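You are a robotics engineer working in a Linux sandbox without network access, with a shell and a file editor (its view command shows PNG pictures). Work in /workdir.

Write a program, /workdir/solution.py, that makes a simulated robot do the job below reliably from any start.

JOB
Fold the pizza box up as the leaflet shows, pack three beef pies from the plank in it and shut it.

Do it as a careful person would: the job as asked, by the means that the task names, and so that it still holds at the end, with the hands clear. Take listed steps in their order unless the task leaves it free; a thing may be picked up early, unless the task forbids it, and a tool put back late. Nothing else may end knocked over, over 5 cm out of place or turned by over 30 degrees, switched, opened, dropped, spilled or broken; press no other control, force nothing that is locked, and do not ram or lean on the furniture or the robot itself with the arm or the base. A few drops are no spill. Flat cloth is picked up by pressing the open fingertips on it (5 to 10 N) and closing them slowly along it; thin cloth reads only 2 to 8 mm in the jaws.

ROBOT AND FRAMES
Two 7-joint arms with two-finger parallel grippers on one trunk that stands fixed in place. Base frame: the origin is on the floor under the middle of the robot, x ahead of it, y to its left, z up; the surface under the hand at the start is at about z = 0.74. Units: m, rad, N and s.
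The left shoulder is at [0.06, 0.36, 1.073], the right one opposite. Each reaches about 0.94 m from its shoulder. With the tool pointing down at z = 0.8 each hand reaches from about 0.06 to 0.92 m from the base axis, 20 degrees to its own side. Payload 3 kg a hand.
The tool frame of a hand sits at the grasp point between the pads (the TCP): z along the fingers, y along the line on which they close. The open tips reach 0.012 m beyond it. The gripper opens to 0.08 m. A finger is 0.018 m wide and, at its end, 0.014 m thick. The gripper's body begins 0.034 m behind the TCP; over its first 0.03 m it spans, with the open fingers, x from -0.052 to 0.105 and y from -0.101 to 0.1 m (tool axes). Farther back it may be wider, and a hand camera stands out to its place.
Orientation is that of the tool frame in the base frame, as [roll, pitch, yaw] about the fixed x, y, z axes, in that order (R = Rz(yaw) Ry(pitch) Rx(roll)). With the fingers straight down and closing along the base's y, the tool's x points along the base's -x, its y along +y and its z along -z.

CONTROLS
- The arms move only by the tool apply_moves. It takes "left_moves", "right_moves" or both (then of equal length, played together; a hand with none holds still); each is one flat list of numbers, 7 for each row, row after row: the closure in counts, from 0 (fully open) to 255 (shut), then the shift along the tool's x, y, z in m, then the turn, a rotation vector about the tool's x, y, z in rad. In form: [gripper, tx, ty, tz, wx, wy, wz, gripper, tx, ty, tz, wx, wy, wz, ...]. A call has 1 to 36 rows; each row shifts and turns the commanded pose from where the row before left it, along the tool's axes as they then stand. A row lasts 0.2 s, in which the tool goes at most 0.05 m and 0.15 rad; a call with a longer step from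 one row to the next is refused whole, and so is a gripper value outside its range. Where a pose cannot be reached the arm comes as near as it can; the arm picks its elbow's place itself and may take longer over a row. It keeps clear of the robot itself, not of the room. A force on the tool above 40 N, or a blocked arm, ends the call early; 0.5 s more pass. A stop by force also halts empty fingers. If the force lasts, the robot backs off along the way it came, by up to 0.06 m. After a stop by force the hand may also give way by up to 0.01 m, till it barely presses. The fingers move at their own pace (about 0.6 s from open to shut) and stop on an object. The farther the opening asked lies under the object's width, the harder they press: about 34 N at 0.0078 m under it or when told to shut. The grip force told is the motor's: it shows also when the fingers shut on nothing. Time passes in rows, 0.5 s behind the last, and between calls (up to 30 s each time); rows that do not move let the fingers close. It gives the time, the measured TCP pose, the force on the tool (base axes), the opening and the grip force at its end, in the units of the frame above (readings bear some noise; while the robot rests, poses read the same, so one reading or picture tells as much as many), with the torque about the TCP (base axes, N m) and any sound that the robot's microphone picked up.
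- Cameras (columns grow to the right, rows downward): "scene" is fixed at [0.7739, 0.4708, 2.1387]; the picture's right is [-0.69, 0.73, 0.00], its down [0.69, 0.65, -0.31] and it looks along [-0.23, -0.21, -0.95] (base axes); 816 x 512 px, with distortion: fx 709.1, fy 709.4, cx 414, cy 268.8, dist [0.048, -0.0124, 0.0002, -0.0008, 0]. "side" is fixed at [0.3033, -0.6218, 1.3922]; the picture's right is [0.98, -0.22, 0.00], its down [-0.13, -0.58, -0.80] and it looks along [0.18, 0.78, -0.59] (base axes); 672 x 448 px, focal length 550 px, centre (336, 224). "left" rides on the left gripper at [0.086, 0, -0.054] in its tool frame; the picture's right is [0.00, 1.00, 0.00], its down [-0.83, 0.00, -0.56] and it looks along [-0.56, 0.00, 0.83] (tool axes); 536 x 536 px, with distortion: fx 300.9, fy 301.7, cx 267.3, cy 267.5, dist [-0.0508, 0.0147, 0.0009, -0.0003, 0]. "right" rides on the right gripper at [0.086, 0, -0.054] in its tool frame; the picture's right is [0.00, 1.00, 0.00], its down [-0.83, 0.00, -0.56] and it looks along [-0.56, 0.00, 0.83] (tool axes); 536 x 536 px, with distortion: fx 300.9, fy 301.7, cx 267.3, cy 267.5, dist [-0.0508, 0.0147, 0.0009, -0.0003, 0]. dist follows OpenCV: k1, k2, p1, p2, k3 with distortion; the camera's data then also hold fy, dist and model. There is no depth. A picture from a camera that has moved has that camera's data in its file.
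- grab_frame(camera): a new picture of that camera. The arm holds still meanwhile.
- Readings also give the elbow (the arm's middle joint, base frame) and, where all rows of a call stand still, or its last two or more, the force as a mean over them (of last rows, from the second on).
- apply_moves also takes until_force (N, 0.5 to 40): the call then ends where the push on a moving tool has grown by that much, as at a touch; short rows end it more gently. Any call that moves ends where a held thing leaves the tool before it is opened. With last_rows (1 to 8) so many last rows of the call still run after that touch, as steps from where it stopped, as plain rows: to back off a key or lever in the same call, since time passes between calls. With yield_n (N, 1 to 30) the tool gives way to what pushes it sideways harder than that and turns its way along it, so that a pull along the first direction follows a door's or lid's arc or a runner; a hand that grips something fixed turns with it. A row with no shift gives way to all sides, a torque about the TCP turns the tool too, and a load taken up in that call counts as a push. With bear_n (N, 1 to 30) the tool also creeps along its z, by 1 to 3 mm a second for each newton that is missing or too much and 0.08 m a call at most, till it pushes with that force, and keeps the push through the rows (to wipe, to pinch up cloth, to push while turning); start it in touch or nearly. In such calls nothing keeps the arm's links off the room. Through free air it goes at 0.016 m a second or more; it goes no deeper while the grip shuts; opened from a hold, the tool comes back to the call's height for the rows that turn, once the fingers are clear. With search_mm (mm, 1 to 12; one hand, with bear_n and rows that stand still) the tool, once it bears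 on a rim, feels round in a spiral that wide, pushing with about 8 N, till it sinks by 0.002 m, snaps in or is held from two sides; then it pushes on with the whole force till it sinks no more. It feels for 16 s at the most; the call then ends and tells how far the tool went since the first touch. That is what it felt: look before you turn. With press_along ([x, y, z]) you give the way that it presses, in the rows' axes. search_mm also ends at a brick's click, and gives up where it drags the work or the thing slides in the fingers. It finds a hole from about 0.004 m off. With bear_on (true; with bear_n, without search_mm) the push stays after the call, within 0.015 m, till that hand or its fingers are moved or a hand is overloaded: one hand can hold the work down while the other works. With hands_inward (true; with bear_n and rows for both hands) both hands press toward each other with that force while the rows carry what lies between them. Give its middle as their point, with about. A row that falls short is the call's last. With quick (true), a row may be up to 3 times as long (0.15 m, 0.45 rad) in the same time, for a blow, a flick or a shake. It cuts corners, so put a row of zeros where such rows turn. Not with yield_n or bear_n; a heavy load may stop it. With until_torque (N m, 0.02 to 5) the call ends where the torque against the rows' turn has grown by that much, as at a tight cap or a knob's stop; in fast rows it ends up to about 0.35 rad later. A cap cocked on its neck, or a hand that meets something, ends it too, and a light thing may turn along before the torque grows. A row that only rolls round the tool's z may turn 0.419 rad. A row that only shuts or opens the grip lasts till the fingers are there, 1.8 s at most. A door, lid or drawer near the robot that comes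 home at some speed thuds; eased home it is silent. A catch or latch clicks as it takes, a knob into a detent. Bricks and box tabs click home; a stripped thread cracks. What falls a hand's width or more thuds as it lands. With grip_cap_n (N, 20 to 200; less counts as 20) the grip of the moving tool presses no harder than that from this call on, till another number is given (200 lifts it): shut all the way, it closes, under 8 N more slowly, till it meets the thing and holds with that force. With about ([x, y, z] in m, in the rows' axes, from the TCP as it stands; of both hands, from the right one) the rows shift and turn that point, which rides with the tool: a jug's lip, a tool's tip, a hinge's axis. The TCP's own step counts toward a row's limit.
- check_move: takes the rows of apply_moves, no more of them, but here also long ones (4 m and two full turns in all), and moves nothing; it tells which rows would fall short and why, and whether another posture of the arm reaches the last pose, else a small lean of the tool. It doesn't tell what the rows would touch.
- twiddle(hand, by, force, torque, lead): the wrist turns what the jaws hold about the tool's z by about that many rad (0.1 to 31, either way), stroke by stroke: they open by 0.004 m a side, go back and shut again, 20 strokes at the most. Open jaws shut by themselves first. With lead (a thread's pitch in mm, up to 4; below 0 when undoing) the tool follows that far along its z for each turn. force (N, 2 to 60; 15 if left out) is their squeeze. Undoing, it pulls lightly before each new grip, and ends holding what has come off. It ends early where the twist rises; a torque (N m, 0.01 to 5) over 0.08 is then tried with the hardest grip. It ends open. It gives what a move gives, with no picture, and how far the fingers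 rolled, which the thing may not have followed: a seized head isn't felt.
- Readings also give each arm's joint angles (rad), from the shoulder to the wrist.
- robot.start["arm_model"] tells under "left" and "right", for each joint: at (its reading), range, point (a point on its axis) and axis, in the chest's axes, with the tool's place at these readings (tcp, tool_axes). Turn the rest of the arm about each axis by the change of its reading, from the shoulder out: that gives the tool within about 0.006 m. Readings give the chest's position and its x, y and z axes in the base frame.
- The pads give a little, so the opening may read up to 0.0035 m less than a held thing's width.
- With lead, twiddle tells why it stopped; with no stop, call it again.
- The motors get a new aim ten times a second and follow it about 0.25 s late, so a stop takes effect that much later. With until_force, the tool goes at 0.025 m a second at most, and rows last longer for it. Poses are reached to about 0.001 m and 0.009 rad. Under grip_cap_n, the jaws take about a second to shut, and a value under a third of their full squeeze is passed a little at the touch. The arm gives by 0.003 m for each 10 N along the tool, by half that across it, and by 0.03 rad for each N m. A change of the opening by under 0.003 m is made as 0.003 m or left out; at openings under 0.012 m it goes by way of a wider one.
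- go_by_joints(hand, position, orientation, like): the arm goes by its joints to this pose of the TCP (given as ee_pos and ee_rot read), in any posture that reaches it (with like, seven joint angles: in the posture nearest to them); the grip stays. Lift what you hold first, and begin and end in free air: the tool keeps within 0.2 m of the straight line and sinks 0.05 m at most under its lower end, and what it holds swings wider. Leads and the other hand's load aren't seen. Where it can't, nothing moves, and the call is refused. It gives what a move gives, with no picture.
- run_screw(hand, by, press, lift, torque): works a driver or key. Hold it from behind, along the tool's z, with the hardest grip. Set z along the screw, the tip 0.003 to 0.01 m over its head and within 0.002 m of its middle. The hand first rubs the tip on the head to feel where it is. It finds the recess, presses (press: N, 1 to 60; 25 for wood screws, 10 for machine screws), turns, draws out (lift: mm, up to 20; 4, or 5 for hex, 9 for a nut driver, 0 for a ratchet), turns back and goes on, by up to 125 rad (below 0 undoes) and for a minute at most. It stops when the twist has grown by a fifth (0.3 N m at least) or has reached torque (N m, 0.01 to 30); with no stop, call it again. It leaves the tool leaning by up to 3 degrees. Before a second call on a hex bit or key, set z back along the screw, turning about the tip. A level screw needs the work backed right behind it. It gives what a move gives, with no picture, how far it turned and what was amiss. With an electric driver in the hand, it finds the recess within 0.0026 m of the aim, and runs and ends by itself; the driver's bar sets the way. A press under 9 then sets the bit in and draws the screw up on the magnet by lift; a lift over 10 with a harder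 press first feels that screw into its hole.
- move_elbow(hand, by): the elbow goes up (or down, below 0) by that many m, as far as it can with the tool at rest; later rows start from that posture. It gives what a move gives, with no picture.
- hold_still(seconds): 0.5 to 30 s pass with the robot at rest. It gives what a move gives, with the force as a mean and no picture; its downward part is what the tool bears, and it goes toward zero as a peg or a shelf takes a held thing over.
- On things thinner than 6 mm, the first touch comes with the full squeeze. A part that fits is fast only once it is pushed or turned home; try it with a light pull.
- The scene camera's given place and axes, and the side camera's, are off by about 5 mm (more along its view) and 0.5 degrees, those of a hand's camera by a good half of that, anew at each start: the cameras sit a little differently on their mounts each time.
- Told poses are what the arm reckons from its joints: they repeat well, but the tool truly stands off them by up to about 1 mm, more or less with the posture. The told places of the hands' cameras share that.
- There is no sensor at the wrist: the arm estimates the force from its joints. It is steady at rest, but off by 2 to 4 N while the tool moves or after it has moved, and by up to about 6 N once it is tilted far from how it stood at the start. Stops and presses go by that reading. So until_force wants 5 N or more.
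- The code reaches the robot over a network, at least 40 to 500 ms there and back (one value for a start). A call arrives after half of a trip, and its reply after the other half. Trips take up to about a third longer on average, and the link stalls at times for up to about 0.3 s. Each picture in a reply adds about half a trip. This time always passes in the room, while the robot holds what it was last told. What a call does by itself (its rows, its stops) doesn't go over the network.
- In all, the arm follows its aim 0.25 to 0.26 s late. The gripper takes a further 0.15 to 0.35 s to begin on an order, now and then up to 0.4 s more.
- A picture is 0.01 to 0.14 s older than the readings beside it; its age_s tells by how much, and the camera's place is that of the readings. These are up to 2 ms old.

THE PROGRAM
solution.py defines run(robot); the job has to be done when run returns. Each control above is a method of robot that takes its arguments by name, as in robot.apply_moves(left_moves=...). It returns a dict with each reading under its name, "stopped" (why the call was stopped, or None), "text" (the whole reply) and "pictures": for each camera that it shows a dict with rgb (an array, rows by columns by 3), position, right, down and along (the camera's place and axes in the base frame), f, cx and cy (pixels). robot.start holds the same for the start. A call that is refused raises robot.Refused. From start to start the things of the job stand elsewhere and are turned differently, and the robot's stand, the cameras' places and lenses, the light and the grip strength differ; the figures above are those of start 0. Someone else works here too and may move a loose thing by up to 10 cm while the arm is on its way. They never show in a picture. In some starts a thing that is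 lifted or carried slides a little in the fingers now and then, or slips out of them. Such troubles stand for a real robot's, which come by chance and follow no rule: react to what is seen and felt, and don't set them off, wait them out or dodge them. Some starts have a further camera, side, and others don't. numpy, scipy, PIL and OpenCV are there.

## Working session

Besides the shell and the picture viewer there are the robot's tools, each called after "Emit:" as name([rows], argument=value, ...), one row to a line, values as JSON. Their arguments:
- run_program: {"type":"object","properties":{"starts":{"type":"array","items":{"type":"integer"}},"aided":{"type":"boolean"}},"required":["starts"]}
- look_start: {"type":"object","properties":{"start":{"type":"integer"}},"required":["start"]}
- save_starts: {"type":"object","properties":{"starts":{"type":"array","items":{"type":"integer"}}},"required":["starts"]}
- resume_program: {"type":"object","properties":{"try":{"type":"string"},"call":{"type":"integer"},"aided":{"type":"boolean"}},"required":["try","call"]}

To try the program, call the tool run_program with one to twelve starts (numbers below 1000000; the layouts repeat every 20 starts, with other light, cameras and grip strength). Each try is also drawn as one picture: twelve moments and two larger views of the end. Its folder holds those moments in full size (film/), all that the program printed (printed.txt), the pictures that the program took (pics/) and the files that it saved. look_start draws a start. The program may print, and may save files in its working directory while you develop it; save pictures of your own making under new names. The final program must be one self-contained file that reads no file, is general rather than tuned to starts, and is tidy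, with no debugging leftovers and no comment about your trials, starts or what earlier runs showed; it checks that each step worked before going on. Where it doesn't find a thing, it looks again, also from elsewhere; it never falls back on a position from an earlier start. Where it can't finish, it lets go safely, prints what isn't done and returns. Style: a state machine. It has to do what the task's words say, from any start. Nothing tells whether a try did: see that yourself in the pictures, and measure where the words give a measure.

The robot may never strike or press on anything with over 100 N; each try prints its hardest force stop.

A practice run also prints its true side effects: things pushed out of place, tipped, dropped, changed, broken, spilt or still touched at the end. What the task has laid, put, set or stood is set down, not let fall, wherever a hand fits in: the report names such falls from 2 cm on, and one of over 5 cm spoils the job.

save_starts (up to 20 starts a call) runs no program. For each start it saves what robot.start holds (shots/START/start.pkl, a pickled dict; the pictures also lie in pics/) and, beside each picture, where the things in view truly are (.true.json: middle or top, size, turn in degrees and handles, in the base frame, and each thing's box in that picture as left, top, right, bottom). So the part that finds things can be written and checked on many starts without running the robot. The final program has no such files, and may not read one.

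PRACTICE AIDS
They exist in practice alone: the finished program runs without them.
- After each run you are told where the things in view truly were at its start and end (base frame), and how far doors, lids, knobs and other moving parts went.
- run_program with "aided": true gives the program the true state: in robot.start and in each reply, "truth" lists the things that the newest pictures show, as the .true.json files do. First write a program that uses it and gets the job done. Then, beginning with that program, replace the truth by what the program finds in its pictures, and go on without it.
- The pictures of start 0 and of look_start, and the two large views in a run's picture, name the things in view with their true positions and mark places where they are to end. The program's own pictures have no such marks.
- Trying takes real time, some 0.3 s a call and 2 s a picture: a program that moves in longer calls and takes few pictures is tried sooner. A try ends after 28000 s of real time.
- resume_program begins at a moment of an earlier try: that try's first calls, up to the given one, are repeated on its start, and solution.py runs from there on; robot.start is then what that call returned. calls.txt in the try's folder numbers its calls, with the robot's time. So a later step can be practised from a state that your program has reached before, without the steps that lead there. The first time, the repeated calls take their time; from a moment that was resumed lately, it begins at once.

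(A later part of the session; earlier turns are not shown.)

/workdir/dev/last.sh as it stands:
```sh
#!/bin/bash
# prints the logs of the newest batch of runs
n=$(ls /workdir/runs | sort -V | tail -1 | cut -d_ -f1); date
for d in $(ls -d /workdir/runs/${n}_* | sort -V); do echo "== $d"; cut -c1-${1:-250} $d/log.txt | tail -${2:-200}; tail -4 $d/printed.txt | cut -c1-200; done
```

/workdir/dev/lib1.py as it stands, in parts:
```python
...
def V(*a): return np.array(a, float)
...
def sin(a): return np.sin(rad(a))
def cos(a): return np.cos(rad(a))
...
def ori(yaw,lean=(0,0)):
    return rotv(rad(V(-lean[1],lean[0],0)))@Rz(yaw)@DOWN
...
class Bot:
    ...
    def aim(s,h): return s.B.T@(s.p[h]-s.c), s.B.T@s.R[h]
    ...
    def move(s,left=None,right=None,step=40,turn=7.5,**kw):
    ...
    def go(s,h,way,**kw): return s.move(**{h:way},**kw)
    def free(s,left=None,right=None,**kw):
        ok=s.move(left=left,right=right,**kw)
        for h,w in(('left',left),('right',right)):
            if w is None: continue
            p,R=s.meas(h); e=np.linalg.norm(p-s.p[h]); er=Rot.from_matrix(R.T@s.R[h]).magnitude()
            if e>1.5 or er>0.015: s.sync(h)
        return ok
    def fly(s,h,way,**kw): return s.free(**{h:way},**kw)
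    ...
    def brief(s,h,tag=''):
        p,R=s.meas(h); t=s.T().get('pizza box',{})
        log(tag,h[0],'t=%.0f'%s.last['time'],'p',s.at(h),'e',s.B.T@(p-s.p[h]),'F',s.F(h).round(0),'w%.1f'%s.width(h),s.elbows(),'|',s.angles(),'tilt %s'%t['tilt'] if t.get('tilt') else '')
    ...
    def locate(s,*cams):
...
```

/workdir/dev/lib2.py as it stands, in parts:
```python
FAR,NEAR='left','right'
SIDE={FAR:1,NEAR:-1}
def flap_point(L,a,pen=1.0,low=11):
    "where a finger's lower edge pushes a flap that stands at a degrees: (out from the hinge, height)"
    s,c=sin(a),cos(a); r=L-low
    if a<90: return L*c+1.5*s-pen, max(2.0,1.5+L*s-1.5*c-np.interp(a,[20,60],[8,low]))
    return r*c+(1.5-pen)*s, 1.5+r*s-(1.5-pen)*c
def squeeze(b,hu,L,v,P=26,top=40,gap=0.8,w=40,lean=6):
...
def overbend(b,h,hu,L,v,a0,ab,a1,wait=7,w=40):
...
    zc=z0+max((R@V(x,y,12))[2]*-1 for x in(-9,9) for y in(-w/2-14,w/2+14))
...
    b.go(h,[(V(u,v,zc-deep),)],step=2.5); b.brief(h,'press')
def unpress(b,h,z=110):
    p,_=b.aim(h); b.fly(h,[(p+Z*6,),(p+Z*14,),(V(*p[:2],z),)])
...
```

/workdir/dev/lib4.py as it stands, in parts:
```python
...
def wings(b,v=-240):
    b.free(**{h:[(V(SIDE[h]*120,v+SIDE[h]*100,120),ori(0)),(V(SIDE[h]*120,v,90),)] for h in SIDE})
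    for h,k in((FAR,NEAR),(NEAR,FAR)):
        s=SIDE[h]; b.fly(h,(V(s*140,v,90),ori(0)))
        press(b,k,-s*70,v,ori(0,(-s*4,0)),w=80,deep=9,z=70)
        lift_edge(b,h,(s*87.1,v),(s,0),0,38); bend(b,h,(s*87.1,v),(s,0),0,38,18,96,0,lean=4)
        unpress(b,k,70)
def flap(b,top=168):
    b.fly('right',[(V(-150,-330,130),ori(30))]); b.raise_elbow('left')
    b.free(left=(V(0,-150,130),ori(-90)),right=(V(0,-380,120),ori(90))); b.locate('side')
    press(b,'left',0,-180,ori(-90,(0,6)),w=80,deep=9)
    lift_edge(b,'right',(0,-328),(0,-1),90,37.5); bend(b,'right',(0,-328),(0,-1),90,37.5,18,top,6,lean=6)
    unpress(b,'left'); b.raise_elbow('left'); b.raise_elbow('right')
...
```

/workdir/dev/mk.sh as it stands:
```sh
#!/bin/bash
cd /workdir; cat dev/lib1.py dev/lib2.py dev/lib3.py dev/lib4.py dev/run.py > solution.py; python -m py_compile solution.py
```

```bash
cd /workdir; cat dev/lib2.py; cat dev/lib3.py
```

```text
FAR,NEAR='left','right'
SIDE={FAR:1,NEAR:-1}
def flap_point(L,a,pen=1.0,low=11):
    "where a finger's lower edge pushes a flap that stands at a degrees: (out from the hinge, height)"
    s,c=sin(a),cos(a); r=L-low
    if a<90: return L*c+1.5*s-pen, max(2.0,1.5+L*s-1.5*c-np.interp(a,[20,60],[8,low]))
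    return r*c+(1.5-pen)*s, 1.5+r*s-(1.5-pen)*c
def squeeze(b,hu,L,v,P=26,top=40,gap=0.8,w=40,lean=6):
    R={h:ori(0,(-lean*SIDE[h],0)) for h in SIDE}; bias={h:V(0,0,0) for h in SIDE}
    off={h:V(9*SIDE[h],0,12) for h in SIDE}
    T=lambda h,x,z: V(SIDE[h]*(hu+x),v,z)-R[h]@off[h]
    both=lambda f,**kw: b.move(**{h:[(T(h,x,z)-bias[h],R[h],w) for x,z in f(h)] for h in SIDE},**kw)
    def show(tag):
        log(tag,'t=%.0f'%b.last['time'],*['%s x%.1f z%.1f F%s'%(h[0],SIDE[h]*b.at(h,off[h])[0]-hu-L,b.at(h,off[h])[2],b.F(h).round(0)) for h in SIDE],b.angles(),b.T().get('pizza box',{}).get('centre'))
    b.free(**{h:[(T(h,L+8,100)+V(0,SIDE[h]*60,0),R[h],w),(T(h,L+8,70),),(T(h,L+5,6),),(T(h,L+5,3),)] for h in SIDE})
    both(lambda h:[(L+5,2.5),(L+5,2.5)])
    for h in SIDE: bias[h]=b.at(h)-T(h,L+5,2.5)
    both(lambda h:[(L+4,gap),(L+4,gap)]); show('down'); f0=(b.F(FAR)-b.F(NEAR))[0]/2
    both(lambda h:[(L+1,gap),(L-1,gap),(L-3,gap+0.2-0.5*SIDE[h]),(L-4,gap+1.5-SIDE[h]),(L-5,gap+3-SIDE[h])]); show('lifted')
    e={h:b.at(h)-T(h,L-5,gap+3-SIDE[h]) for h in SIDE}; f=(b.F(FAR)-b.F(NEAR))[0]/2-f0
    def path(h,steps):
        out=[]
        for a,k in steps:
            g=k*P/12; dx=SIDE[h]*e[h][0]; L1=L-5+dx
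            out.append(((L1-g*dx)*cos(a),gap+(L1-g*dx)*sin(a)-g*e[h][2]))
        return out
    both(lambda h:path(h,((5,.75),(7,.9),(10,1),(10,1),(13,1),(13,1)))); show('13')
    both(lambda h:path(h,((17,1),(21,.95),(21,.95)))); show('21')
    both(lambda h:path(h,((26,.85),(33,.75),(top,.65)))); show('top')
    both(lambda h:[(L*cos(top),L*sin(top)),(L*cos(25)+3,L*sin(25)),(L+8,12),(L+8,12)]); show('rest')
def overbend(b,h,hu,L,v,a0,ab,a1,wait=7,w=40):
    "h pushes its flap over; the other hand backs the opposite flap, which stands at ab"
    o=NEAR if h==FAR else FAR; R=ori(0)
    T=lambda h,x,z,R=R: V(SIDE[h]*(hu+x),v,z)-R@V(9*SIDE[h],0,12)
    if ab<45: Rb=R; xb,zb=L*cos(ab)+1.5*sin(ab),2.5
    else: Rb=ori(0,(12*SIDE[o],0)); xb,zb=1.5,8
    x,z=flap_point(L,a0)
    b.free(**{h:[(T(h,L+8,max(z+6,b.at(h)[2]-12)),R,w),(T(h,x+6,z),)],o:[(T(o,L+8,max(14,b.at(o)[2]-12),Rb),Rb,w),(T(o,xb+5,zb,Rb),)]})
    A=list(np.arange(a0,a1,8))+[a1]
    b.move(**{h:[(T(h,x+2,z),)]+[(T(h,*flap_point(L,a,np.interp(a,[a0,a0+14,90],[1,4,4]))),) for a in A],o:[(T(o,xb,zb,Rb),)]})
    b.last=b.r.hold_still(seconds=wait); b.brief(h,'  over')
    b.fly(h,[(T(h,*flap_point(L,a,-3)),) for a in np.arange(a1,50,-15)]+[(T(h,L+8,L-12),)]); b.brief(h,'  rest')
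def pair(b,hu,L,v,keys,a1,P=25):
    squeeze(b,hu,L,v,P); b.locate('side')
    overbend(b,FAR,hu,L,v,b.known[keys[0]],b.known[keys[1]],a1); b.locate('side')
    overbend(b,NEAR,hu,L,v,b.known[keys[1]],b.known[keys[0]],a1)
    b.free(**{h:[(V(SIDE[h]*(hu+L+15),v,50),ori(0)),(V(SIDE[h]*(hu+L+15),v,110),)] for h in SIDE}); b.locate('side')
def press(b,h,u,v,R,w=60,deep=8,z0=3,z=110):
    zc=z0+max((R@V(x,y,12))[2]*-1 for x in(-9,9) for y in(-w/2-14,w/2+14))
    b.fly(h,[(V(u,v,z),R,w),(V(u,v,zc+6),),(V(u,v,zc+1),)])
    b.go(h,[(V(u,v,zc-deep),)],step=2.5); b.brief(h,'press')
def unpress(b,h,z=110):
    p,_=b.aim(h); b.fly(h,[(p+Z*6,),(p+Z*14,),(V(*p[:2],z),)])
def sweep(b,h,su,sv,top=160,wait=4,z=16):
    R=ori(0,(6*su,0)); E=V(su*93,sv*93.2,z)-R@V(0,0,12)
    def P(e,pen=0):
        d=V(-su*sin(e),sv*cos(e),0); n=V(su*cos(e),sv*sin(e),0)
        r=np.interp(e,[0,20,45,70,90,115,150],[56,58,54,48,46,46,44])
        return E+r*d+n*(1.5+9*abs(n[0])+16*abs(n[1])-pen)
    p=P(0,-16)
    b.fly(h,[(V(*p[:2],90),R,0),(p,)])
    for part in np.array_split(np.linspace(0,top,16),4):
        b.go(h,[(P(e),) for e in part]); b.brief(h,'  e %.0f'%part[-1])
    b.last=b.r.hold_still(seconds=wait)
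    p=P(70); b.fly(h,[(P(e),) for e in np.linspace(top,70,6)]); b.brief(h,'  back'); b.fly(h,[(V(*p[:2],90),)]); b.brief(h,'  rest')
def edge_lift(b,h,R,H,L,sv,top=55,d=6,gap=0.8,w=20):
    off=V(9*np.sign((R.T@V(0,-sv,0))[0]),0,12); T=lambda x,z: V(0,sv*(H+x),z)-R@off
    b.fly(h,[(T(L+6,80),R,w),(T(L+5,6),),(T(L+5,3),)]); b.go(h,[(T(L+5,2.5),)]*2); bias=b.at(h)-T(L+5,2.5)
    go=lambda way: b.go(h,[(T(x,z)-bias,) for x,z in way])
    go([(L+4,gap)]*2); b.brief(h,'  down')
    go([(L+1,gap),(L-1,gap),(L-3,gap),(L-d+1,gap+0.5),(L-d,gap+2.5)]); b.brief(h,'  preload')
    go([((L-d)*cos(a),gap+(L-d)*sin(a)) for a in np.linspace(7,top,9)]); b.brief(h,'  top')
    go([(L*cos(top),L*sin(top)),(L*cos(top-15)+3,L*sin(top-15)),(L+8,15),(L+8,15)]); b.brief(h,'  rest')
    return T
def sides(b):
    b.free(right=(V(-100,-200,160),ori(0)),left=(V(100,200,160),ori(0),40))
    pair(b,91.5,47.5,0,('far','near'),134)
def ears(b):
    b.free(right=[(V(-100,-180,130),ori(0))],left=[(V(0,175,120),ori(-90))])
    press(b,'left',0,175,ori(-90),w=80,deep=9)
    for s in(1,-1):
        log('EAR back',s); sweep(b,'right',s,-1)
    b.fly('right',(V(0,-175,110),ori(90),80)); unpress(b,'left'); b.locate('side')
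    press(b,'right',0,-175,ori(90),w=80,deep=9)
    for s in(1,-1):
        log('EAR front',s); sweep(b,'left',s,1)
    b.fly('left',(V(0,200,110),ori(-90))); unpress(b,'right'); b.locate('left','side')
def raise_front(b,r=86):
    b.fly('right',(V(0,-100,110),ori(0)))
    press(b,'right',0,-72,ori(0,(8,0)),w=20,deep=9)
    T=edge_lift(b,'left',ori(-90,(0,-4)),147,49,1,top=50,d=5.5); b.locate('left','side')
    P=lambda a: T(96.5+r*cos(a)-147,max(2,1.5+r*sin(a)-13))
    b.fly('left',(T(52,2.5),))
    for part in np.array_split(np.arange(10,101,6),4):
        b.go('left',[(P(a),) for a in part]); b.brief('left','  raise %.0f'%tuple(part[-1]))
    b.last=b.r.hold_still(seconds=3); b.brief('left','  held')
    b.fly('left',[(P(a),) for a in np.arange(90,40,-12)]+[(V(0,190,120),)]); b.brief('left','  rest')
    unpress(b,'right'); b.free(right=(V(0,-170,110),ori(90)),left=(V(0,215,130),ori(0),42)); b.locate('left','side')
def chain(al,ta,io,s):
    "point on the inner wall's outer face"
    d=lambda a: V(cos(a),sin(a))
    return V(96.5,1.5)+48.2*d(al)+6.7*d(al+ta)+s*d(al+ta+io)+1.5*d(al+ta+io-90)
def press_ears(b,h='right'):
    P=lambda z,w: (V(0,-93.2,z+12),ori(90),w)
    b.fly(h,[P(100,80),P(54,80)])
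    way=[]
    for z,w in((47,80),(44,74),(41,68),(38,62),(34,62),(31,62)): way+=[P(z,w)]*3
    for part in (way[:9],way[9:]):
        b.go(h,part); b.brief(h,'ears')
def roll_over(b,w=25,s=30):
    A=lambda v,z,w=w: (V(0,v+14+w/2,z+12),ori(0),w)
    C=lambda *a: tuple(chain(*a,s).round())
    b.fly('left',[A(165,100),A(160,C(38,5,30)[1])])
    for part in([C(38,5,30),C(45,9,42),C(60,12,50)],[C(80,15,56)],[(62,58)],[(59,50)],[(59,44)],[(59,38)],[(59,32)],[(60,26)]):
        b.go('left',[A(*q) for q in part],step=8); b.brief('left','  roll %d %d'%tuple(part[-1]))
    close_roll(b)
def close_roll(b):
    b.sync('right'); unpress(b,'right'); b.brief('left','  unheld')
    for g,z in((20,22),(16,18),(12,14),(9,10),(5,10),(5,6),(5,3),(5,0)):
        b.go('left',[(V(0,min(93.2,98-g/2),z+12),ori(0),g),(None,),(None,)]); b.brief('left','  close %d %d'%(g,z))
    b.go('left',[(V(0,93,19),None,30),(None,),(None,)]); b.brief('left','  open')
    b.fly('left',(V(0,93,120),)); b.locate('left','side')
```

```bash
cd /workdir; cat dev/lib4.py; cat dev/run.py; cat dev/mont.py; cat dev/cam.py; cat dev/geo.py
```

```text
def slide(b,dv):
    p,R=b.aim('left'); b.go('left',[(V(0,92.2,19),),(V(0,92.2+dv,19),)],step=15); b.brief('left','slid')
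    b.go('left',[(None,None,30),(None,),(None,),(None,)]); b.fly('left',(V(0,92+dv,130),)); b.locate('left','side')
def lift_edge(b,h,H,o,yaw,L,top=48,d=6,gap=0.8,w=20,lean=4):
    o=V(*o,0); H=V(*H,0); R=ori(yaw,-lean*o[:2]); off=V(-9*np.sign((R.T@o)[0]),0,12)
    T=lambda x,z: H+o*x+Z*z-R@off
    b.fly(h,[(T(L+6,80),R,w),(T(L+5,6),),(T(L+5,3),)]); b.go(h,[(T(L+5,2.5),)]*2); bias=b.at(h)-T(L+5,2.5)
    go=lambda way: b.go(h,[(T(x,z)-bias,) for x,z in way])
    go([(L+4,gap)]*2); b.brief(h,'  down')
    go([(L+1,gap),(L-1,gap),(L-3,gap),(L-d+1,gap+0.5),(L-d,gap+2.5)]); b.brief(h,'  preload')
    go([((L-d)*cos(a),gap+(L-d)*sin(a)) for a in np.linspace(7,top,9)]); b.brief(h,'  top')
    go([(L*cos(top),L*sin(top)),(L*cos(top-15)+3,L*sin(top-15)),(L+6,12),(L+6,12)]); b.brief(h,'  rest')
def bend(b,h,H,o,yaw,L,a0,top,wait,lean=0,parts=3):
    o=V(*o,0); H=V(*H,0); R=ori(yaw,lean*o[:2]); off=V(-9*np.sign((R.T@o)[0]),0,12)
    T=lambda x,z: H+o*x+Z*z-R@off
    x,z=flap_point(L,a0)
    b.fly(h,[(T(L+6,z+1),R),(T(x+3,z),)])
    for part in np.array_split(np.linspace(a0,top,int((top-a0)/8)+1),parts):
        b.go(h,[(T(*flap_point(L,a,np.interp(a,[a0,a0+14,90],[1,3,3]))),) for a in part]); b.brief(h,'  bend %.0f'%part[-1])
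    if wait: b.last=b.r.hold_still(seconds=wait)
    rest=0.6*top-4
    way=[T(*flap_point(L,a,-3)) for a in np.arange(top,rest-25,-15)]; p=way[-1]+4*o
    b.fly(h,[(q,) for q in way]+[(p,),(V(*p[:2],70),)]); b.brief(h,'  rest')
def wings(b,v=-240):
    b.free(**{h:[(V(SIDE[h]*120,v+SIDE[h]*100,120),ori(0)),(V(SIDE[h]*120,v,90),)] for h in SIDE})
    for h,k in((FAR,NEAR),(NEAR,FAR)):
        s=SIDE[h]; b.fly(h,(V(s*140,v,90),ori(0)))
        press(b,k,-s*70,v,ori(0,(-s*4,0)),w=80,deep=9,z=70)
        lift_edge(b,h,(s*87.1,v),(s,0),0,38); bend(b,h,(s*87.1,v),(s,0),0,38,18,96,0,lean=4)
        unpress(b,k,70)
def flap(b,top=168):
    b.fly('right',[(V(-150,-330,130),ori(30))]); b.raise_elbow('left')
    b.free(left=(V(0,-150,130),ori(-90)),right=(V(0,-380,120),ori(90))); b.locate('side')
    press(b,'left',0,-180,ori(-90,(0,6)),w=80,deep=9)
    lift_edge(b,'right',(0,-328),(0,-1),90,37.5); bend(b,'right',(0,-328),(0,-1),90,37.5,18,top,6,lean=6)
    unpress(b,'left'); b.raise_elbow('left'); b.raise_elbow('right')
def raise_lid(b,r=226):
    b.fly('left',(V(0,20,120),ori(-90),80)); b.locate('side')
    press(b,'left',0,20,ori(-90,(0,8)),w=80,deep=7,z0=3)
    R=ori(90); T=lambda x,z: V(0,-96.5-x,z)-R@V(-9,0,12)
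    b.fly('right',[(T(240,20),R,20),(T(238,3),)])
    b.go('right',[(T(236,1),),(T(232,1),),(T(229,1),),(T(229,3),)]); b.brief('right','  preload')
    for part in np.array_split(np.linspace(2,92,31),7):
        b.go('right',[(T(r*cos(a),r*sin(a)-np.interp(a,[0,30,80],[0,2,20])),) for a in part]); b.brief('right','  lid %.0f'%part[-1])
    b.last=b.r.hold_still(seconds=4)
    b.fly('right',[(T((r+8)*cos(a),(r+8)*sin(a)-20),) for a in np.arange(85,40,-8)]); b.brief('right','  rest')
    unpress(b,'left'); b.locate('side')
def run(robot):
    b=Bot(robot); b.strict=False; b.quiet=list(SHORT.values())
    b.free(left=(V(560,250,200),ori(0),40),right=(V(330,-250,200),ori(0),40))
    for y in(-120,0,120,240):
        b.free(left=(V(608,y+40,150),),right=(V(312,y-40,150),)); b.raise_elbow('left'); b.raise_elbow('right')
        for uf,un in[(148,-148),(125,-70),(121,-50),(75,-148),(93,-134),(102,-75),(50,-121),(90,-70),(70,-70),(148,-148)]:
            b.move(left=(V(460+uf,y,65),ori(0)),right=(V(460+un,y,65),ori(0)))
            log(y,uf,un,*[(b.meas(h)[0]-V(460+u,y,805)).round(1) for h,u in(('left',uf),('right',un))],b.F('left').round(0),b.F('right').round(0),b.elbows(),'t%.0f'%b.last['time'])
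import sys,glob
from PIL import Image, ImageDraw
def mont(fs,out,cols=3,scale=1.0):
    ims=[Image.open(f).convert('RGB') for f in fs]
    ims=[i.resize((int(i.width*scale),int(i.height*scale)),Image.LANCZOS) for i in ims]
    w=max(i.width for i in ims);h=max(i.height for i in ims)
    W=Image.new('RGB',(w*min(cols,len(ims)),h*((len(ims)+cols-1)//cols)))
    for k,(i,f) in enumerate(zip(ims,fs)):
        ImageDraw.Draw(i).text((3,3),f.split('/')[-1],fill=(255,255,0))
        W.paste(i,((k%cols)*w,(k//cols)*h))
    W.save(out)
if __name__=='__main__':
    mont(sys.argv[4:],sys.argv[1],int(sys.argv[2]),float(sys.argv[3]))
import numpy as np, cv2, json
def load(f):
    c=json.load(open(f.replace('.png','.json'))); c['rgb']=cv2.imread(f)[:,:,::-1].copy(); return c
def proj(c,P):
    P=np.asarray(P,float); d=P-np.array(c['position'])
    z=d@np.array(c['along']); x=d@np.array(c['right'])/z; y=d@np.array(c['down'])/z
    k1,k2,p1,p2,k3=c.get('dist',[0]*5); r2=x*x+y*y; k=1+k1*r2+k2*r2**2+k3*r2**3
    xd=x*k+2*p1*x*y+p2*(r2+2*x*x); yd=y*k+p1*(r2+2*y*y)+2*p2*x*y
    return np.stack([c['f']*xd+c['cx'],c.get('fy',c['f'])*yd+c['cy']],-1)
def ortho(c,org,th,ur,vr,res,z):
    u=np.arange(ur[1],ur[0],-res); v=np.arange(vr[1],vr[0],-res)
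    U,Vv=np.meshgrid(u,v,indexing='ij')
    P=np.stack([org[0]+U*np.cos(th)-Vv*np.sin(th),org[1]+U*np.sin(th)+Vv*np.cos(th),U*0+z],-1)
    m=proj(c,P).astype(np.float32)
    return cv2.remap(c['rgb'],m[...,0],m[...,1],cv2.INTER_CUBIC),m
import json,glob,numpy as np,collections
np.set_printoptions(precision=1,suppress=True)
D=collections.defaultdict(list)
for s in range(20):
    T={}
    for f in glob.glob(f'shots/{s}/pics/*.true.json'):
        for t in json.load(open(f))['things']: T[t['name']]=t
    b=T['pizza box']; c=np.array(b['centre']); th=np.radians(b['yaw']+180)
    if 'pizza box lid' in T:
        d=c-T['pizza box lid']['centre']; th=np.arctan2(d[1],d[0])-np.pi/2
    R=np.array([[np.cos(th),-np.sin(th),0],[np.sin(th),np.cos(th),0],[0,0,1]])
    for n,t in T.items():
        if n.startswith('pizza'):
            for k in('centre','pivot','top'):
                if k in t: D[n,k].append(R.T@(np.array(t[k])-c))
            if 'handles' in t: D[n,'handle'].append(R.T@(np.array(t['handles'][0])-c))
            if 'axis' in t: D[n,'axis'].append(R.T@np.array(t['axis'])/1000)
    if 'plank' in T: print(s,T['plank']['centre'],T['plank']['size'],T['plank']['yaw'], 'plank in box frame',R.T@(np.array(T['plank']['centre'])-c)*1000)
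for k in sorted(D): print(k,len(D[k]),np.mean(D[k],0)*1000)
```

View /workdir/pics/leaf2.png

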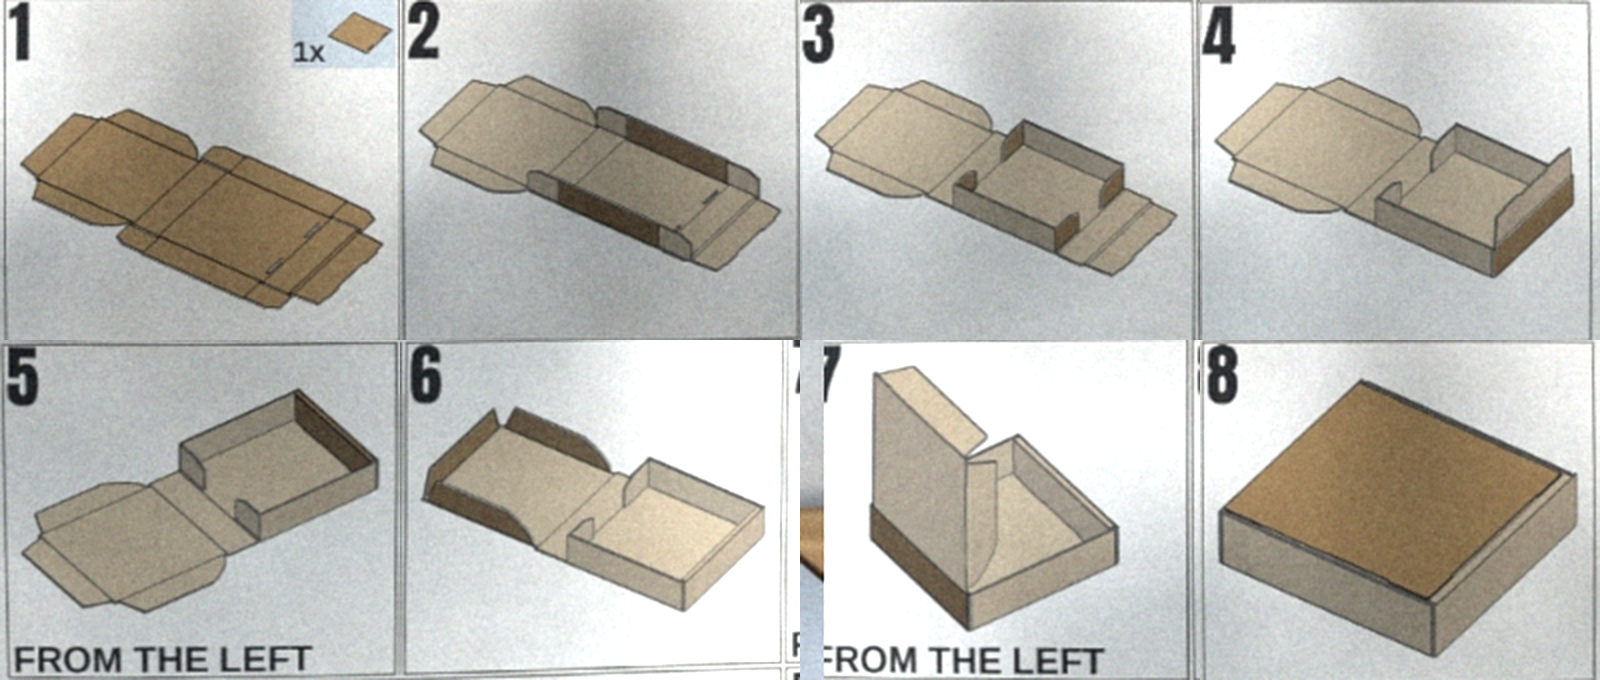

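```bash
cd /workdir; ls runs | tail -12; ls runs/038_start13 runs/038_start13/film runs/038_start13/pics; tail -30 runs/038_start13/calls.txt | cut -c1-160; cat shots/13/pics/*scene.true.json | head -c 3500
```

```text
029_start13
030_start13
031_start13
032_start13
033_start13
034_start13
035_start13
036_start13
037_start13
038_start13
039_start13
040_start13
runs/038_start13:
calls.txt
film
film.png
log.txt
pics
printed.txt
solution.py

runs/038_start13/film:
00_172s.png
01_182s.png
02_182s.png
03_192s.png
04_202s.png
05_202s.png
06_213s.png
07_213s.png
08_226s.png
09_240s.png
10_240s.png
11_247s.png

runs/038_start13/pics:
144_side.json
144_side.png
149_left.json
149_left.png
150_side.json
150_side.png
162_side.json
162_side.png
174_side.json
174_side.png
185_side.json
185_side.png
120 198.0 s apply_moves
121 199.6 s apply_moves
122 201.3 s apply_moves
123 202.5 s apply_moves
124 203.7 s apply_moves
125 204.8 s apply_moves
126 206.5 s apply_moves
127 208.4 s apply_moves
128 208.5 s grab_frame
129 213.2 s apply_moves
130 215.2 s apply_moves
131 216.6 s apply_moves
132 217.9 s apply_moves
133 218.9 s apply_moves
134 219.9 s apply_moves
135 221.4 s apply_moves
136 223.8 s apply_moves
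137 225.9 s apply_moves
138 225.9 s grab_frame
139 227.5 s apply_moves
140 229.1 s apply_moves
141 230.6 s apply_moves
142 232.0 s apply_moves
143 233.4 s apply_moves
144 239.9 s hold_still
145 242.1 s apply_moves
146 243.6 s apply_moves
147 245.4 s apply_moves
148 245.5 s grab_frame
149 247.2 s apply_moves
{"time_s": 0.0, "things": [{"name": "pizza box", "centre": [0.462, -0.012, 0.741], "size": [0.183, 0.193, 0.003], "yaw": -177.0, "tilt": 0, "foot_top_z": [0.74, 0.743], "box": [336, 254, 461, 376]}, {"name": "beef pie", "centre": [0.536, 0.318, 0.766], "size": [0.056, 0.056, 0.028], "yaw": -100.0, "tilt": 0, "foot_top_z": [0.752, 0.78], "box": [531, 236, 557, 261]}, {"name": "pizza box inside", "top": [0.462, -0.014, 0.743], "size": [0.156, 0.156], "yaw": -177.0}, {"name": "beef pie", "centre": [0.344, 0.354, 0.766], "size": [0.056, 0.056, 0.028], "yaw": -20.0, "tilt": 0, "foot_top_z": [0.752, 0.78], "box": [488, 160, 514, 185]}, {"name": "beef pie", "centre": [0.438, 0.324, 0.766], "size": [0.056, 0.056, 0.028], "yaw": -60.0, "tilt": 0, "foot_top_z": [0.752, 0.78], "box": [504, 200, 531, 225]}, {"name": "plank", "centre": [0.439, 0.33, 0.746], "size": [0.12, 0.3, 0.012], "yaw": 80.0, "tilt": 0, "foot_top_z": [0.74, 0.752], "box": [463, 147, 574, 285]}, {"name": "pizza box right side", "centre": [0.347, -0.018, 0.741], "moves": "turns", "axis": [-0.05, 1.0, 0.0], "pivot": [0.371, -0.017, 0.741], "now": 0.0, "shut_open": [90.0, 0.0], "box": [328, 245, 406, 307]}, {"name": "pizza box back wall", "centre": [0.468, -0.133, 0.741], "moves": "turns", "axis": [-1.0, -0.05, 0.0], "pivot": [0.467, -0.109, 0.741], "now": -0.0, "shut_open": [90.0, 0.0], "box": [318, 308, 389, 392]}, {"name": "pizza box right back ear", "centre": [0.353, -0.138, 0.741], "handles": [[0.358, -0.159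, 0.741]], "moves": "turns", "axis": [-1.0, -0.05, 0.0], "pivot": [0.351, -0.111, 0.741], "now": 0.0, "shut_open": [90.0, 0.0], "box": [307, 295, 337, 322]}, {"name": "pizza box front wall", "centre": [0.456, 0.108, 0.741], "moves": "turns", "axis": [1.0, 0.05, 0.0], "pivot": [0.457, 0.084, 0.741], "now": -0.0, "shut_open": [90.0, 0.0], "box": [407, 240, 478, 318]}, {"name": "pizza box right front ear", "centre": [0.341, 0.104, 0.741], "handles": [[0.344, 0.127, 0.741]], "moves": "turns", "axis": [1.0, 0.05, 0.0], "pivot": [0.341, 0.075, 0.741], "now": -0.0, "shut_open": [90.0, 0.0], "box": [398, 226, 426, 253]}, {"name": "pizza box left side", "centre": [0.578, -0.007, 0.741], "moves": "turns", "axis": [0.05, -1.0, 0.0], "pivot": [0.554, -0.008, 0.741], "now": 0.0, "shut_open": [90.0, 0.0], "box": [390, 319, 474, 394]}, {"name": "pizza box wall top", "centre": [0.455, 0.136, 0.741], "moves": "turns", "axis": [1.0, 0.05, 0.0], "pivot": [0.455, 0.132, 0.741], "now": -0.0, "shut_open": [90.0, 0.0], "box": [425, 240, 479, 303]}, {"name": "pizza box left back ear", "centre": [0.584, -0.127, 0.741], "handles": [[0.575, -0.148, 0.741]], "moves": "turns", "axis": [-1.0, -0.05, 0.0], "pivot": [0.583, -0.1, 0.741], "now": 0.0, "shut_open": [90.0, 0.0], "box": [371, 376, 404, 406]}, {"name": "pizza box inner wall", "centre": [0.453, 0.162, 0.741], "handles": [[0.453, 0.178, 0.741]], "moves": "turns", "axis": [1.0, 0.05, 0.0], "pivot": [0.455, 0.139, 0.741], "now": 0.0, "shut_open": [90.0, 0.0], "box": [426, 228, 494, 301]}, {"name": "pizza box lid", "centre": [0.474, -0.248, 0.741], "moves": "turns", "axis": [-1.0, -0.05, 0.0], "pivot": [0.47, -0.157, 0.741], "now": 0.0, "shut_open": [90.0, 0.0], "box": [247, 324, 369, 449]}]}
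```

```bash
cd /workdir; cat > dev/run.py <<'E'
def run(robot):
    b=Bot(robot); b.quiet=['far','near','fFe','nFe','fBe','nBe','front','top','inner']
    b.locate('side')
    b.free(right=(V(-130,-330,130),ori(0),40),left=(V(120,-60,130),ori(0),40))
    squeeze(b,87.1,38,-240,P=30,top=45); b.locate('side')
    overbend(b,FAR,87.1,38,-240,b.known['fW'],b.known['nW'],96,wait=0.5); b.locate('side')
    overbend(b,NEAR,87.1,38,-240,b.known['nW'],b.known['fW'],96,wait=0.5)
    b.free(**{h:[(V(SIDE[h]*140,-240,50),ori(0)),(V(SIDE[h]*140,-240,110),)] for h in SIDE}); b.locate('side')
E
dev/mk.sh; sed -n 112,118p runs/038_start13/calls.txt
```

```text
112 185.7 s grab_frame
113 188.4 s apply_moves
114 190.6 s apply_moves
115 191.8 s apply_moves
116 191.8 s grab_frame
117 191.9 s grab_frame
118 196.1 s apply_moves
```

Emit:
resume_program(try="038_start13", call=115, aided=true)

```text
start 13: the program ran to its end; ended at 222 s after 22 calls; force stops 0; side effects: none; picture: runs/041_start13/film.png
truly, at the start (base frame, m): pizza box middle [0.462, -0.012, 0.741], turned -177.0 degrees; beef pie middle [0.536, 0.318, 0.766], turned -100.0 degrees; pizza box inside top [0.462, -0.014, 0.743], turned -177.0 degrees; beef pie middle [0.344, 0.354, 0.766], turned -20.0 degrees; beef pie middle [0.438, 0.324, 0.766], turned -60.0 degrees; plank middle [0.439, 0.33, 0.746], turned 80.0 degrees; pizza box right side middle [0.347, -0.018, 0.741], turned to 0.0 degrees (shut 90.0, open 0.0); pizza box back wall middle [0.468, -0.133, 0.741], turned to -0.0 degrees (shut 90.0, open 0.0); pizza box right back ear middle [0.353, -0.138, 0.741], turned to 0.0 degrees (shut 90.0, open 0.0); pizza box front wall middle [0.456, 0.108, 0.741], turned to -0.0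 degrees (shut 90.0, open 0.0); pizza box right front ear middle [0.341, 0.104, 0.741], turned to -0.0 degrees (shut 90.0, open 0.0); pizza box left side middle [0.578, -0.007, 0.741], turned to 0.0 degrees (shut 90.0, open 0.0); pizza box wall top middle [0.455, 0.136, 0.741], turned to -0.0 degrees (shut 90.0, open 0.0); pizza box left back ear middle [0.584, -0.127, 0.741], turned to 0.0 degrees (shut 90.0, open 0.0); pizza box inner wall middle [0.453, 0.162, 0.741], turned to 0.0 degrees (shut 90.0, open 0.0); pizza box lid middle [0.474, -0.248, 0.741], turned to 0.0 degrees (shut 90.0, open 0.0)
truly, at the end (base frame, m): pizza box middle [0.437, 0.124, 0.741], turned -176.0 degrees; beef pie middle [0.536, 0.318, 0.766], turned -100.0 degrees; pizza box inside top [0.437, 0.122, 0.743], turned -176.0 degrees; beef pie middle [0.438, 0.324, 0.766], turned -60.0 degrees; pizza box right lid wing middle [0.355, -0.121, 0.757], turned to 54.4 degrees (shut 90.0, open 0.0); pizza box left lid wing middle [0.552, -0.108, 0.755], turned to 47.2 degrees (shut 90.0, open 0.0); pizza box lid middle [0.452, -0.112, 0.741], turned to -0.0 degrees (shut 90.0, open 0.0); box leaflet middle [0.769, -0.043, 0.873], turned -85.0 degrees; pizza box right back ear middle [0.378, 0.027, 0.766], turned to 90.0 degrees (shut 90.0, open 0.0); pizza box left back ear middle [0.508, 0.035, 0.766], turned to 90.4 degrees (shut 90.0, open 0.0); pizza box lid flap middle [0.46, -0.222, 0.742], turned to 0.2 degrees (shut 90.0, open 0.0); pizza box back wall middle [0.445, 0.004, 0.741], turned to 0.0 degrees (shut 90.0, open 0.0); pizza box right side middle [0.345, 0.118, 0.766], turned to 88.8 degrees (shut 90.0, open 0.0); pizza box left side middle [0.529, 0.13, 0.766], turned to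 88.8 degrees (shut 90.0, open 0.0); pizza box right front ear middle [0.368, 0.213, 0.766], turned to 89.6 degrees (shut 90.0, open 0.0); pizza box wall top middle [0.431, 0.217, 0.79], turned to 81.0 degrees (shut 90.0, open 0.0)
truly, parts that move: pizza box right side turns from 90 (shut) to 0 (open) degrees: 0 at the start, 0 to 88.8 on the way, 88.8 at the end; pizza box back wall turns from 90 (shut) to 0 (open) degrees: -0 at the start, -0.2 to 0.2 on the way, 0 at the end; pizza box right back ear turns from 90 (shut) to 0 (open) degrees: 0 at the start, 0 to 90.1 on the way, 90 at the end; pizza box front wall turns from 90 (shut) to 0 (open) degrees: -0 at the start, -0 to 89.6 on the way, 89.5 at the end; pizza box right front ear turns from 90 (shut) to 0 (open) degrees: -0 at the start, -0 to 89.6 on the way, 89.6 at the end; pizza box left side turns from 90 (shut) to 0 (open) degrees: 0 at the start, 0 to 88.8 on the way, 88.8 at the end; pizza box wall top turns from 90 (shut) to 0 (open) degrees: -0 at the start, -0 to 81.1 on the way, 81 at the end; pizza box left back ear turns from 90 (shut) to 0 (open) degrees: 0 at the start, 0 to 90.4 on the way, 90.4 at the end
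```

```bash
cd /workdir; dev/last.sh
```

```text
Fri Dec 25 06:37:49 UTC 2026
== /workdir/runs/041_start13
box [456.  122.9] 3.1 
down t=199 l x4.1 z0.2 F[-1. -3. -1.] r x3.5 z0.5 F[-1.  0.  1.]  [0.456, 0.123, 0.741]
lifted t=201 l x2.1 z4.8 F[13. -4. -1.] r x0.1 z1.9 F[-15.   0.  -0.]  [0.454, 0.123, 0.743]
13 t=203 l x0.1 z5.6 F[32. -5. -0.] r x0.7 z9.1 F[-33.   2.  -1.] fW=8.0 nW=12.9 [0.45, 0.124, 0.742]
21 t=204 l x-0.6 z9.5 F[31. -4. -0.] r x-0.5 z13.2 F[-35.   0.   3.] fW=13.7 nW=19.1 [0.45, 0.124, 0.742]
top t=205 l x-6.5 z24.8 F[21. -0.  7.] r x-8.8 z27.1 F[-23.  -2.  11.] fW=37.1 nW=42.2 [0.452, 0.124, 0.742]
rest t=206 l x8.4 z11.8 F[-1. -0.  0.] r x7.5 z11.6 F[1. 0. 0.] fW=15.4 nW=17.7 [0.456, 0.123, 0.741]
box [455.7 123.2] 3.6 fW=15.4 nW=17.7
  over l t=212 p [  95.1 -239.5   41.2] e [4.3 0.5 1.1] F [ 4. -2.  1.] w40.3 elb 86 -7 | fW=90.9 nW=17.8 
  rest l t=213 p [ 142.8 -240.    37.4] e [ 0.7  0.  -0.6] F [-2. -2. -1.] w40.3 elb 75 -6 | fW=47.2 nW=17.7 
box [456.3 123.9] 3.9 fW=47.2 nW=17.7
  over r t=219 p [ -90.1 -239.2   40.1] e [0.7 0.8 0. ] F [-8.  1.  2.] w40.3 elb 99 -11 | fW=80.2 nW=105.1 tilt 1
  rest r t=220 p [-139.7 -239.7   37.5] e [0. 0. 0.] F [ 0. -0. -1.] w40.1 elb 99 -8 | fW=51.9 nW=58.7 
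box [436.9 124.2] 3.7 fW=47.2 nW=54.4
```

```bash
cd /workdir; python - <<'E'
s=open('dev/lib4.py').read()
i=s.index('def wings'); j=s.index('def flap(')
s=s[:i]+'''def wings(b,v=-240,hu=87.1,L=38,a1=95,lean=8):
    b.free(right=(V(-130,-330,130),ori(0),40),left=(V(120,-60,130),ori(0),40))
    squeeze(b,hu,L,v,P=30,top=45)
    R={h:ori(0,(lean*SIDE[h],0)) for h in SIDE}
    T=lambda h,x,z: V(SIDE[h]*(hu+x),v,z)-R[h]@V(9*SIDE[h],0,12)
    b.free(**{h:[(T(h,L+6,3),R[h])] for h in SIDE})
    for part in np.array_split(np.linspace(16,a1,13),4):
        b.move(**{h:[(T(h,*flap_point(L,a,np.interp(a,[16,30,80,95],[1,4,4,1]))),) for a in part] for h in SIDE})
        for h in SIDE: b.brief(h,'  wing %.0f'%part[-1])
    b.free(**{h:[(T(h,*flap_point(L,a,-4)),) for a in (75,60,45)]+[(T(h,L+8,25),),(T(h,L+8,90),)] for h in SIDE}); b.locate('side')
'''+s[j:s.index('def raise_lid')]+'''def lidpt(al,la,r,d=0):
    "point r along the lid and d off its inner face, with the back wall at al and the lid hinge at la"
    e=lambda a: V(0,-cos(a),sin(a))
    return V(0,-96.5,1.5)+48.3*e(al)+r*e(al+la)+d*e(al+la+90)
def raise_lid(b,top=48,fa=98):
    b.free(left=(V(0,20,130),ori(-90),80),right=(V(0,-322,110),ori(0),36)); b.locate('side')
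    press(b,'left',0,15,ori(-90,(0,8)),w=80,deep=5,z0=3)
    G=lambda a,flex=0,k=0: (lidpt(a,0,183.2+k)+24*V(0,-cos(a+fa-flex),sin(a+fa-flex)),ori(0,(0,a+fa-flex-90)))
    b.fly('right',[(V(0,-320,70),G(0)[1],36),G(0)]); b.go('right',[(None,None,0)]*5); b.brief('right','  pinch')
    for part in np.array_split(np.linspace(3,top,12),3):
        b.go('right',[G(a,min(a/2,10)) for a in part]); b.brief('right','  lid %.0f'%part[-1])
    b.last=b.r.hold_still(seconds=1.5)
    b.go('right',[G(a,min(a/2,10)*(a-22)/(top-22)) for a in np.linspace(top,22,5)]); b.brief('right','  down')
    b.go('right',[(None,None,36)]*4); p,R=b.aim('right')
    b.fly('right',[(p-R[:,2]*45,),(V(0,-370,150),ori(45),0)]); b.brief('right','  rest'); b.locate('side')
def push_lid(b,a0=20,a1=97,r=160):
    def P(a,gap=0):
        R=ori(90,(0,-np.interp(a,[20,90],[55,15]))); return lidpt(min(a,88),max(0,a-88),r,-1.5-gap)-R@V(-9,0,12),R,0
    p,R,_=P(a0,16); b.fly('right',[(p+V(0,-60,60),R),(p+V(0,-50,5),),(p,)]); b.brief('right','  under')
    for part in np.array_split(np.linspace(a0,a1,18),6):
        b.go('right',[P(a) for a in part]); b.brief('right','  lid %.0f'%part[-1])
    b.last=b.r.hold_still(seconds=6); b.brief('right','  held')
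    b.fly('right',[P(a,4) for a in np.linspace(a1,45,7)]); b.brief('right','  rest')
    p,_=b.aim('right'); b.fly('right',[(p+V(0,-60,20),),(V(0,-340,260),ori(45))])
    unpress(b,'left',130); b.locate('side')
'''
open('dev/lib4.py','w').write(s)
E
cat > dev/run.py <<'E'
def run(robot):
    b=Bot(robot); b.quiet=['far','near','fFe','nFe','fBe','nBe','front','top','inner']
    b.locate('side')
    wings(b); flap(b); b.quiet+=['fW','nW']; raise_lid(b); push_lid(b)
E
dev/mk.sh
```

```text
(no output)
```

Emit:
resume_program(try="038_start13", call=115, aided=true)

```text
start 13: the program ran to its end; ended at 299 s after 64 calls; force stops 0; side effects: none; picture: runs/042_start13/film.png
truly, at the start (base frame, m): pizza box middle [0.462, -0.012, 0.741], turned -177.0 degrees; beef pie middle [0.536, 0.318, 0.766], turned -100.0 degrees; pizza box inside top [0.462, -0.014, 0.743], turned -177.0 degrees; beef pie middle [0.344, 0.354, 0.766], turned -20.0 degrees; beef pie middle [0.438, 0.324, 0.766], turned -60.0 degrees; plank middle [0.439, 0.33, 0.746], turned 80.0 degrees; pizza box right side middle [0.347, -0.018, 0.741], turned to 0.0 degrees (shut 90.0, open 0.0); pizza box back wall middle [0.468, -0.133, 0.741], turned to -0.0 degrees (shut 90.0, open 0.0); pizza box right back ear middle [0.353, -0.138, 0.741], turned to 0.0 degrees (shut 90.0, open 0.0); pizza box front wall middle [0.456, 0.108, 0.741], turned to -0.0 degrees (shut 90.0, open 0.0); pizza box right front ear middle [0.341, 0.104, 0.741], turned to -0.0 degrees (shut 90.0, open 0.0); pizza box left side middle [0.578, -0.007, 0.741], turned to 0.0 degrees (shut 90.0, open 0.0); pizza box wall top middle [0.455, 0.136, 0.741], turned to -0.0 degrees (shut 90.0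, open 0.0); pizza box left back ear middle [0.584, -0.127, 0.741], turned to 0.0 degrees (shut 90.0, open 0.0); pizza box inner wall middle [0.453, 0.162, 0.741], turned to 0.0 degrees (shut 90.0, open 0.0); pizza box lid middle [0.474, -0.248, 0.741], turned to 0.0 degrees (shut 90.0, open 0.0)
truly, at the end (base frame, m): pizza box middle [0.463, 0.125, 0.741], turned -177.0 degrees; beef pie middle [0.536, 0.318, 0.766], turned -100.0 degrees; pizza box inside top [0.463, 0.123, 0.743], turned -177.0 degrees; beef pie middle [0.344, 0.354, 0.766], turned -20.0 degrees; beef pie middle [0.438, 0.324, 0.766], turned -60.0 degrees; pizza box wall top middle [0.458, 0.218, 0.79], turned to 80.9 degrees (shut 90.0, open 0.0); pizza box inner wall middle [0.458, 0.214, 0.767], turned to 98.1 degrees (shut 90.0, open 0.0); pizza box front wall middle [0.457, 0.221, 0.766], turned to 89.5 degrees (shut 90.0, open 0.0); pizza box left side middle [0.555, 0.13, 0.766], turned to 88.7 degrees (shut 90.0, open 0.0); pizza box right side middle [0.371, 0.119, 0.766], turned to 88.7 degrees (shut 90.0, open 0.0); pizza box left front ear middle [0.52, 0.222, 0.766], turned to 89.9 degrees (shut 90.0, open 0.0); pizza box right front ear middle [0.395, 0.214, 0.766], turned to 89.9 degrees (shut 90.0, open 0.0); pizza box left back ear middle [0.533, 0.036, 0.766], turned to 90.3 degrees (shut 90.0, open 0.0); pizza box right back ear middle [0.403, 0.028, 0.766], turned to 90.0 degrees (shut 90.0, open 0.0); pizza box back wall middle [0.47, 0.005, 0.746], turned to 10.8 degrees (shut 90.0, open 0.0); pizza box lid flap middle [0.481, -0.191, 0.8], turned to 101.9 degrees (shut 90.0, open 0.0)
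truly, parts that move: pizza box right side turns from 90 (shut) to 0 (open) degrees: 0 at the start, 0 to 88.8 on the way, 88.7 at the end; pizza box back wall turns from 90 (shut) to 0 (open) degrees: -0 at the start, -0.2 to 10.8 on the way, 10.8 at the end; pizza box right back ear turns from 90 (shut) to 0 (open) degrees: 0 at the start, 0 to 90.1 on the way, 90 at the end; pizza box front wall turns from 90 (shut) to 0 (open) degrees: -0 at the start, -0 to 89.6 on the way, 89.5 at the end; pizza box right front ear turns from 90 (shut) to 0 (open) degrees: -0 at the start, -0 to 89.9 on the way, 89.9 at the end; pizza box left side turns from 90 (shut) to 0 (open) degrees: 0 at the start, 0 to 88.8 on the way, 88.7 at the end; pizza box wall top turns from 90 (shut) to 0 (open) degrees: -0 at the start, -0 to 81.1 on the way, 80.9 at the end; pizza box left back ear turns from 90 (shut) to 0 (open) degrees: 0 at the start, 0 to 90.4 on the way, 90.3 at the end
```

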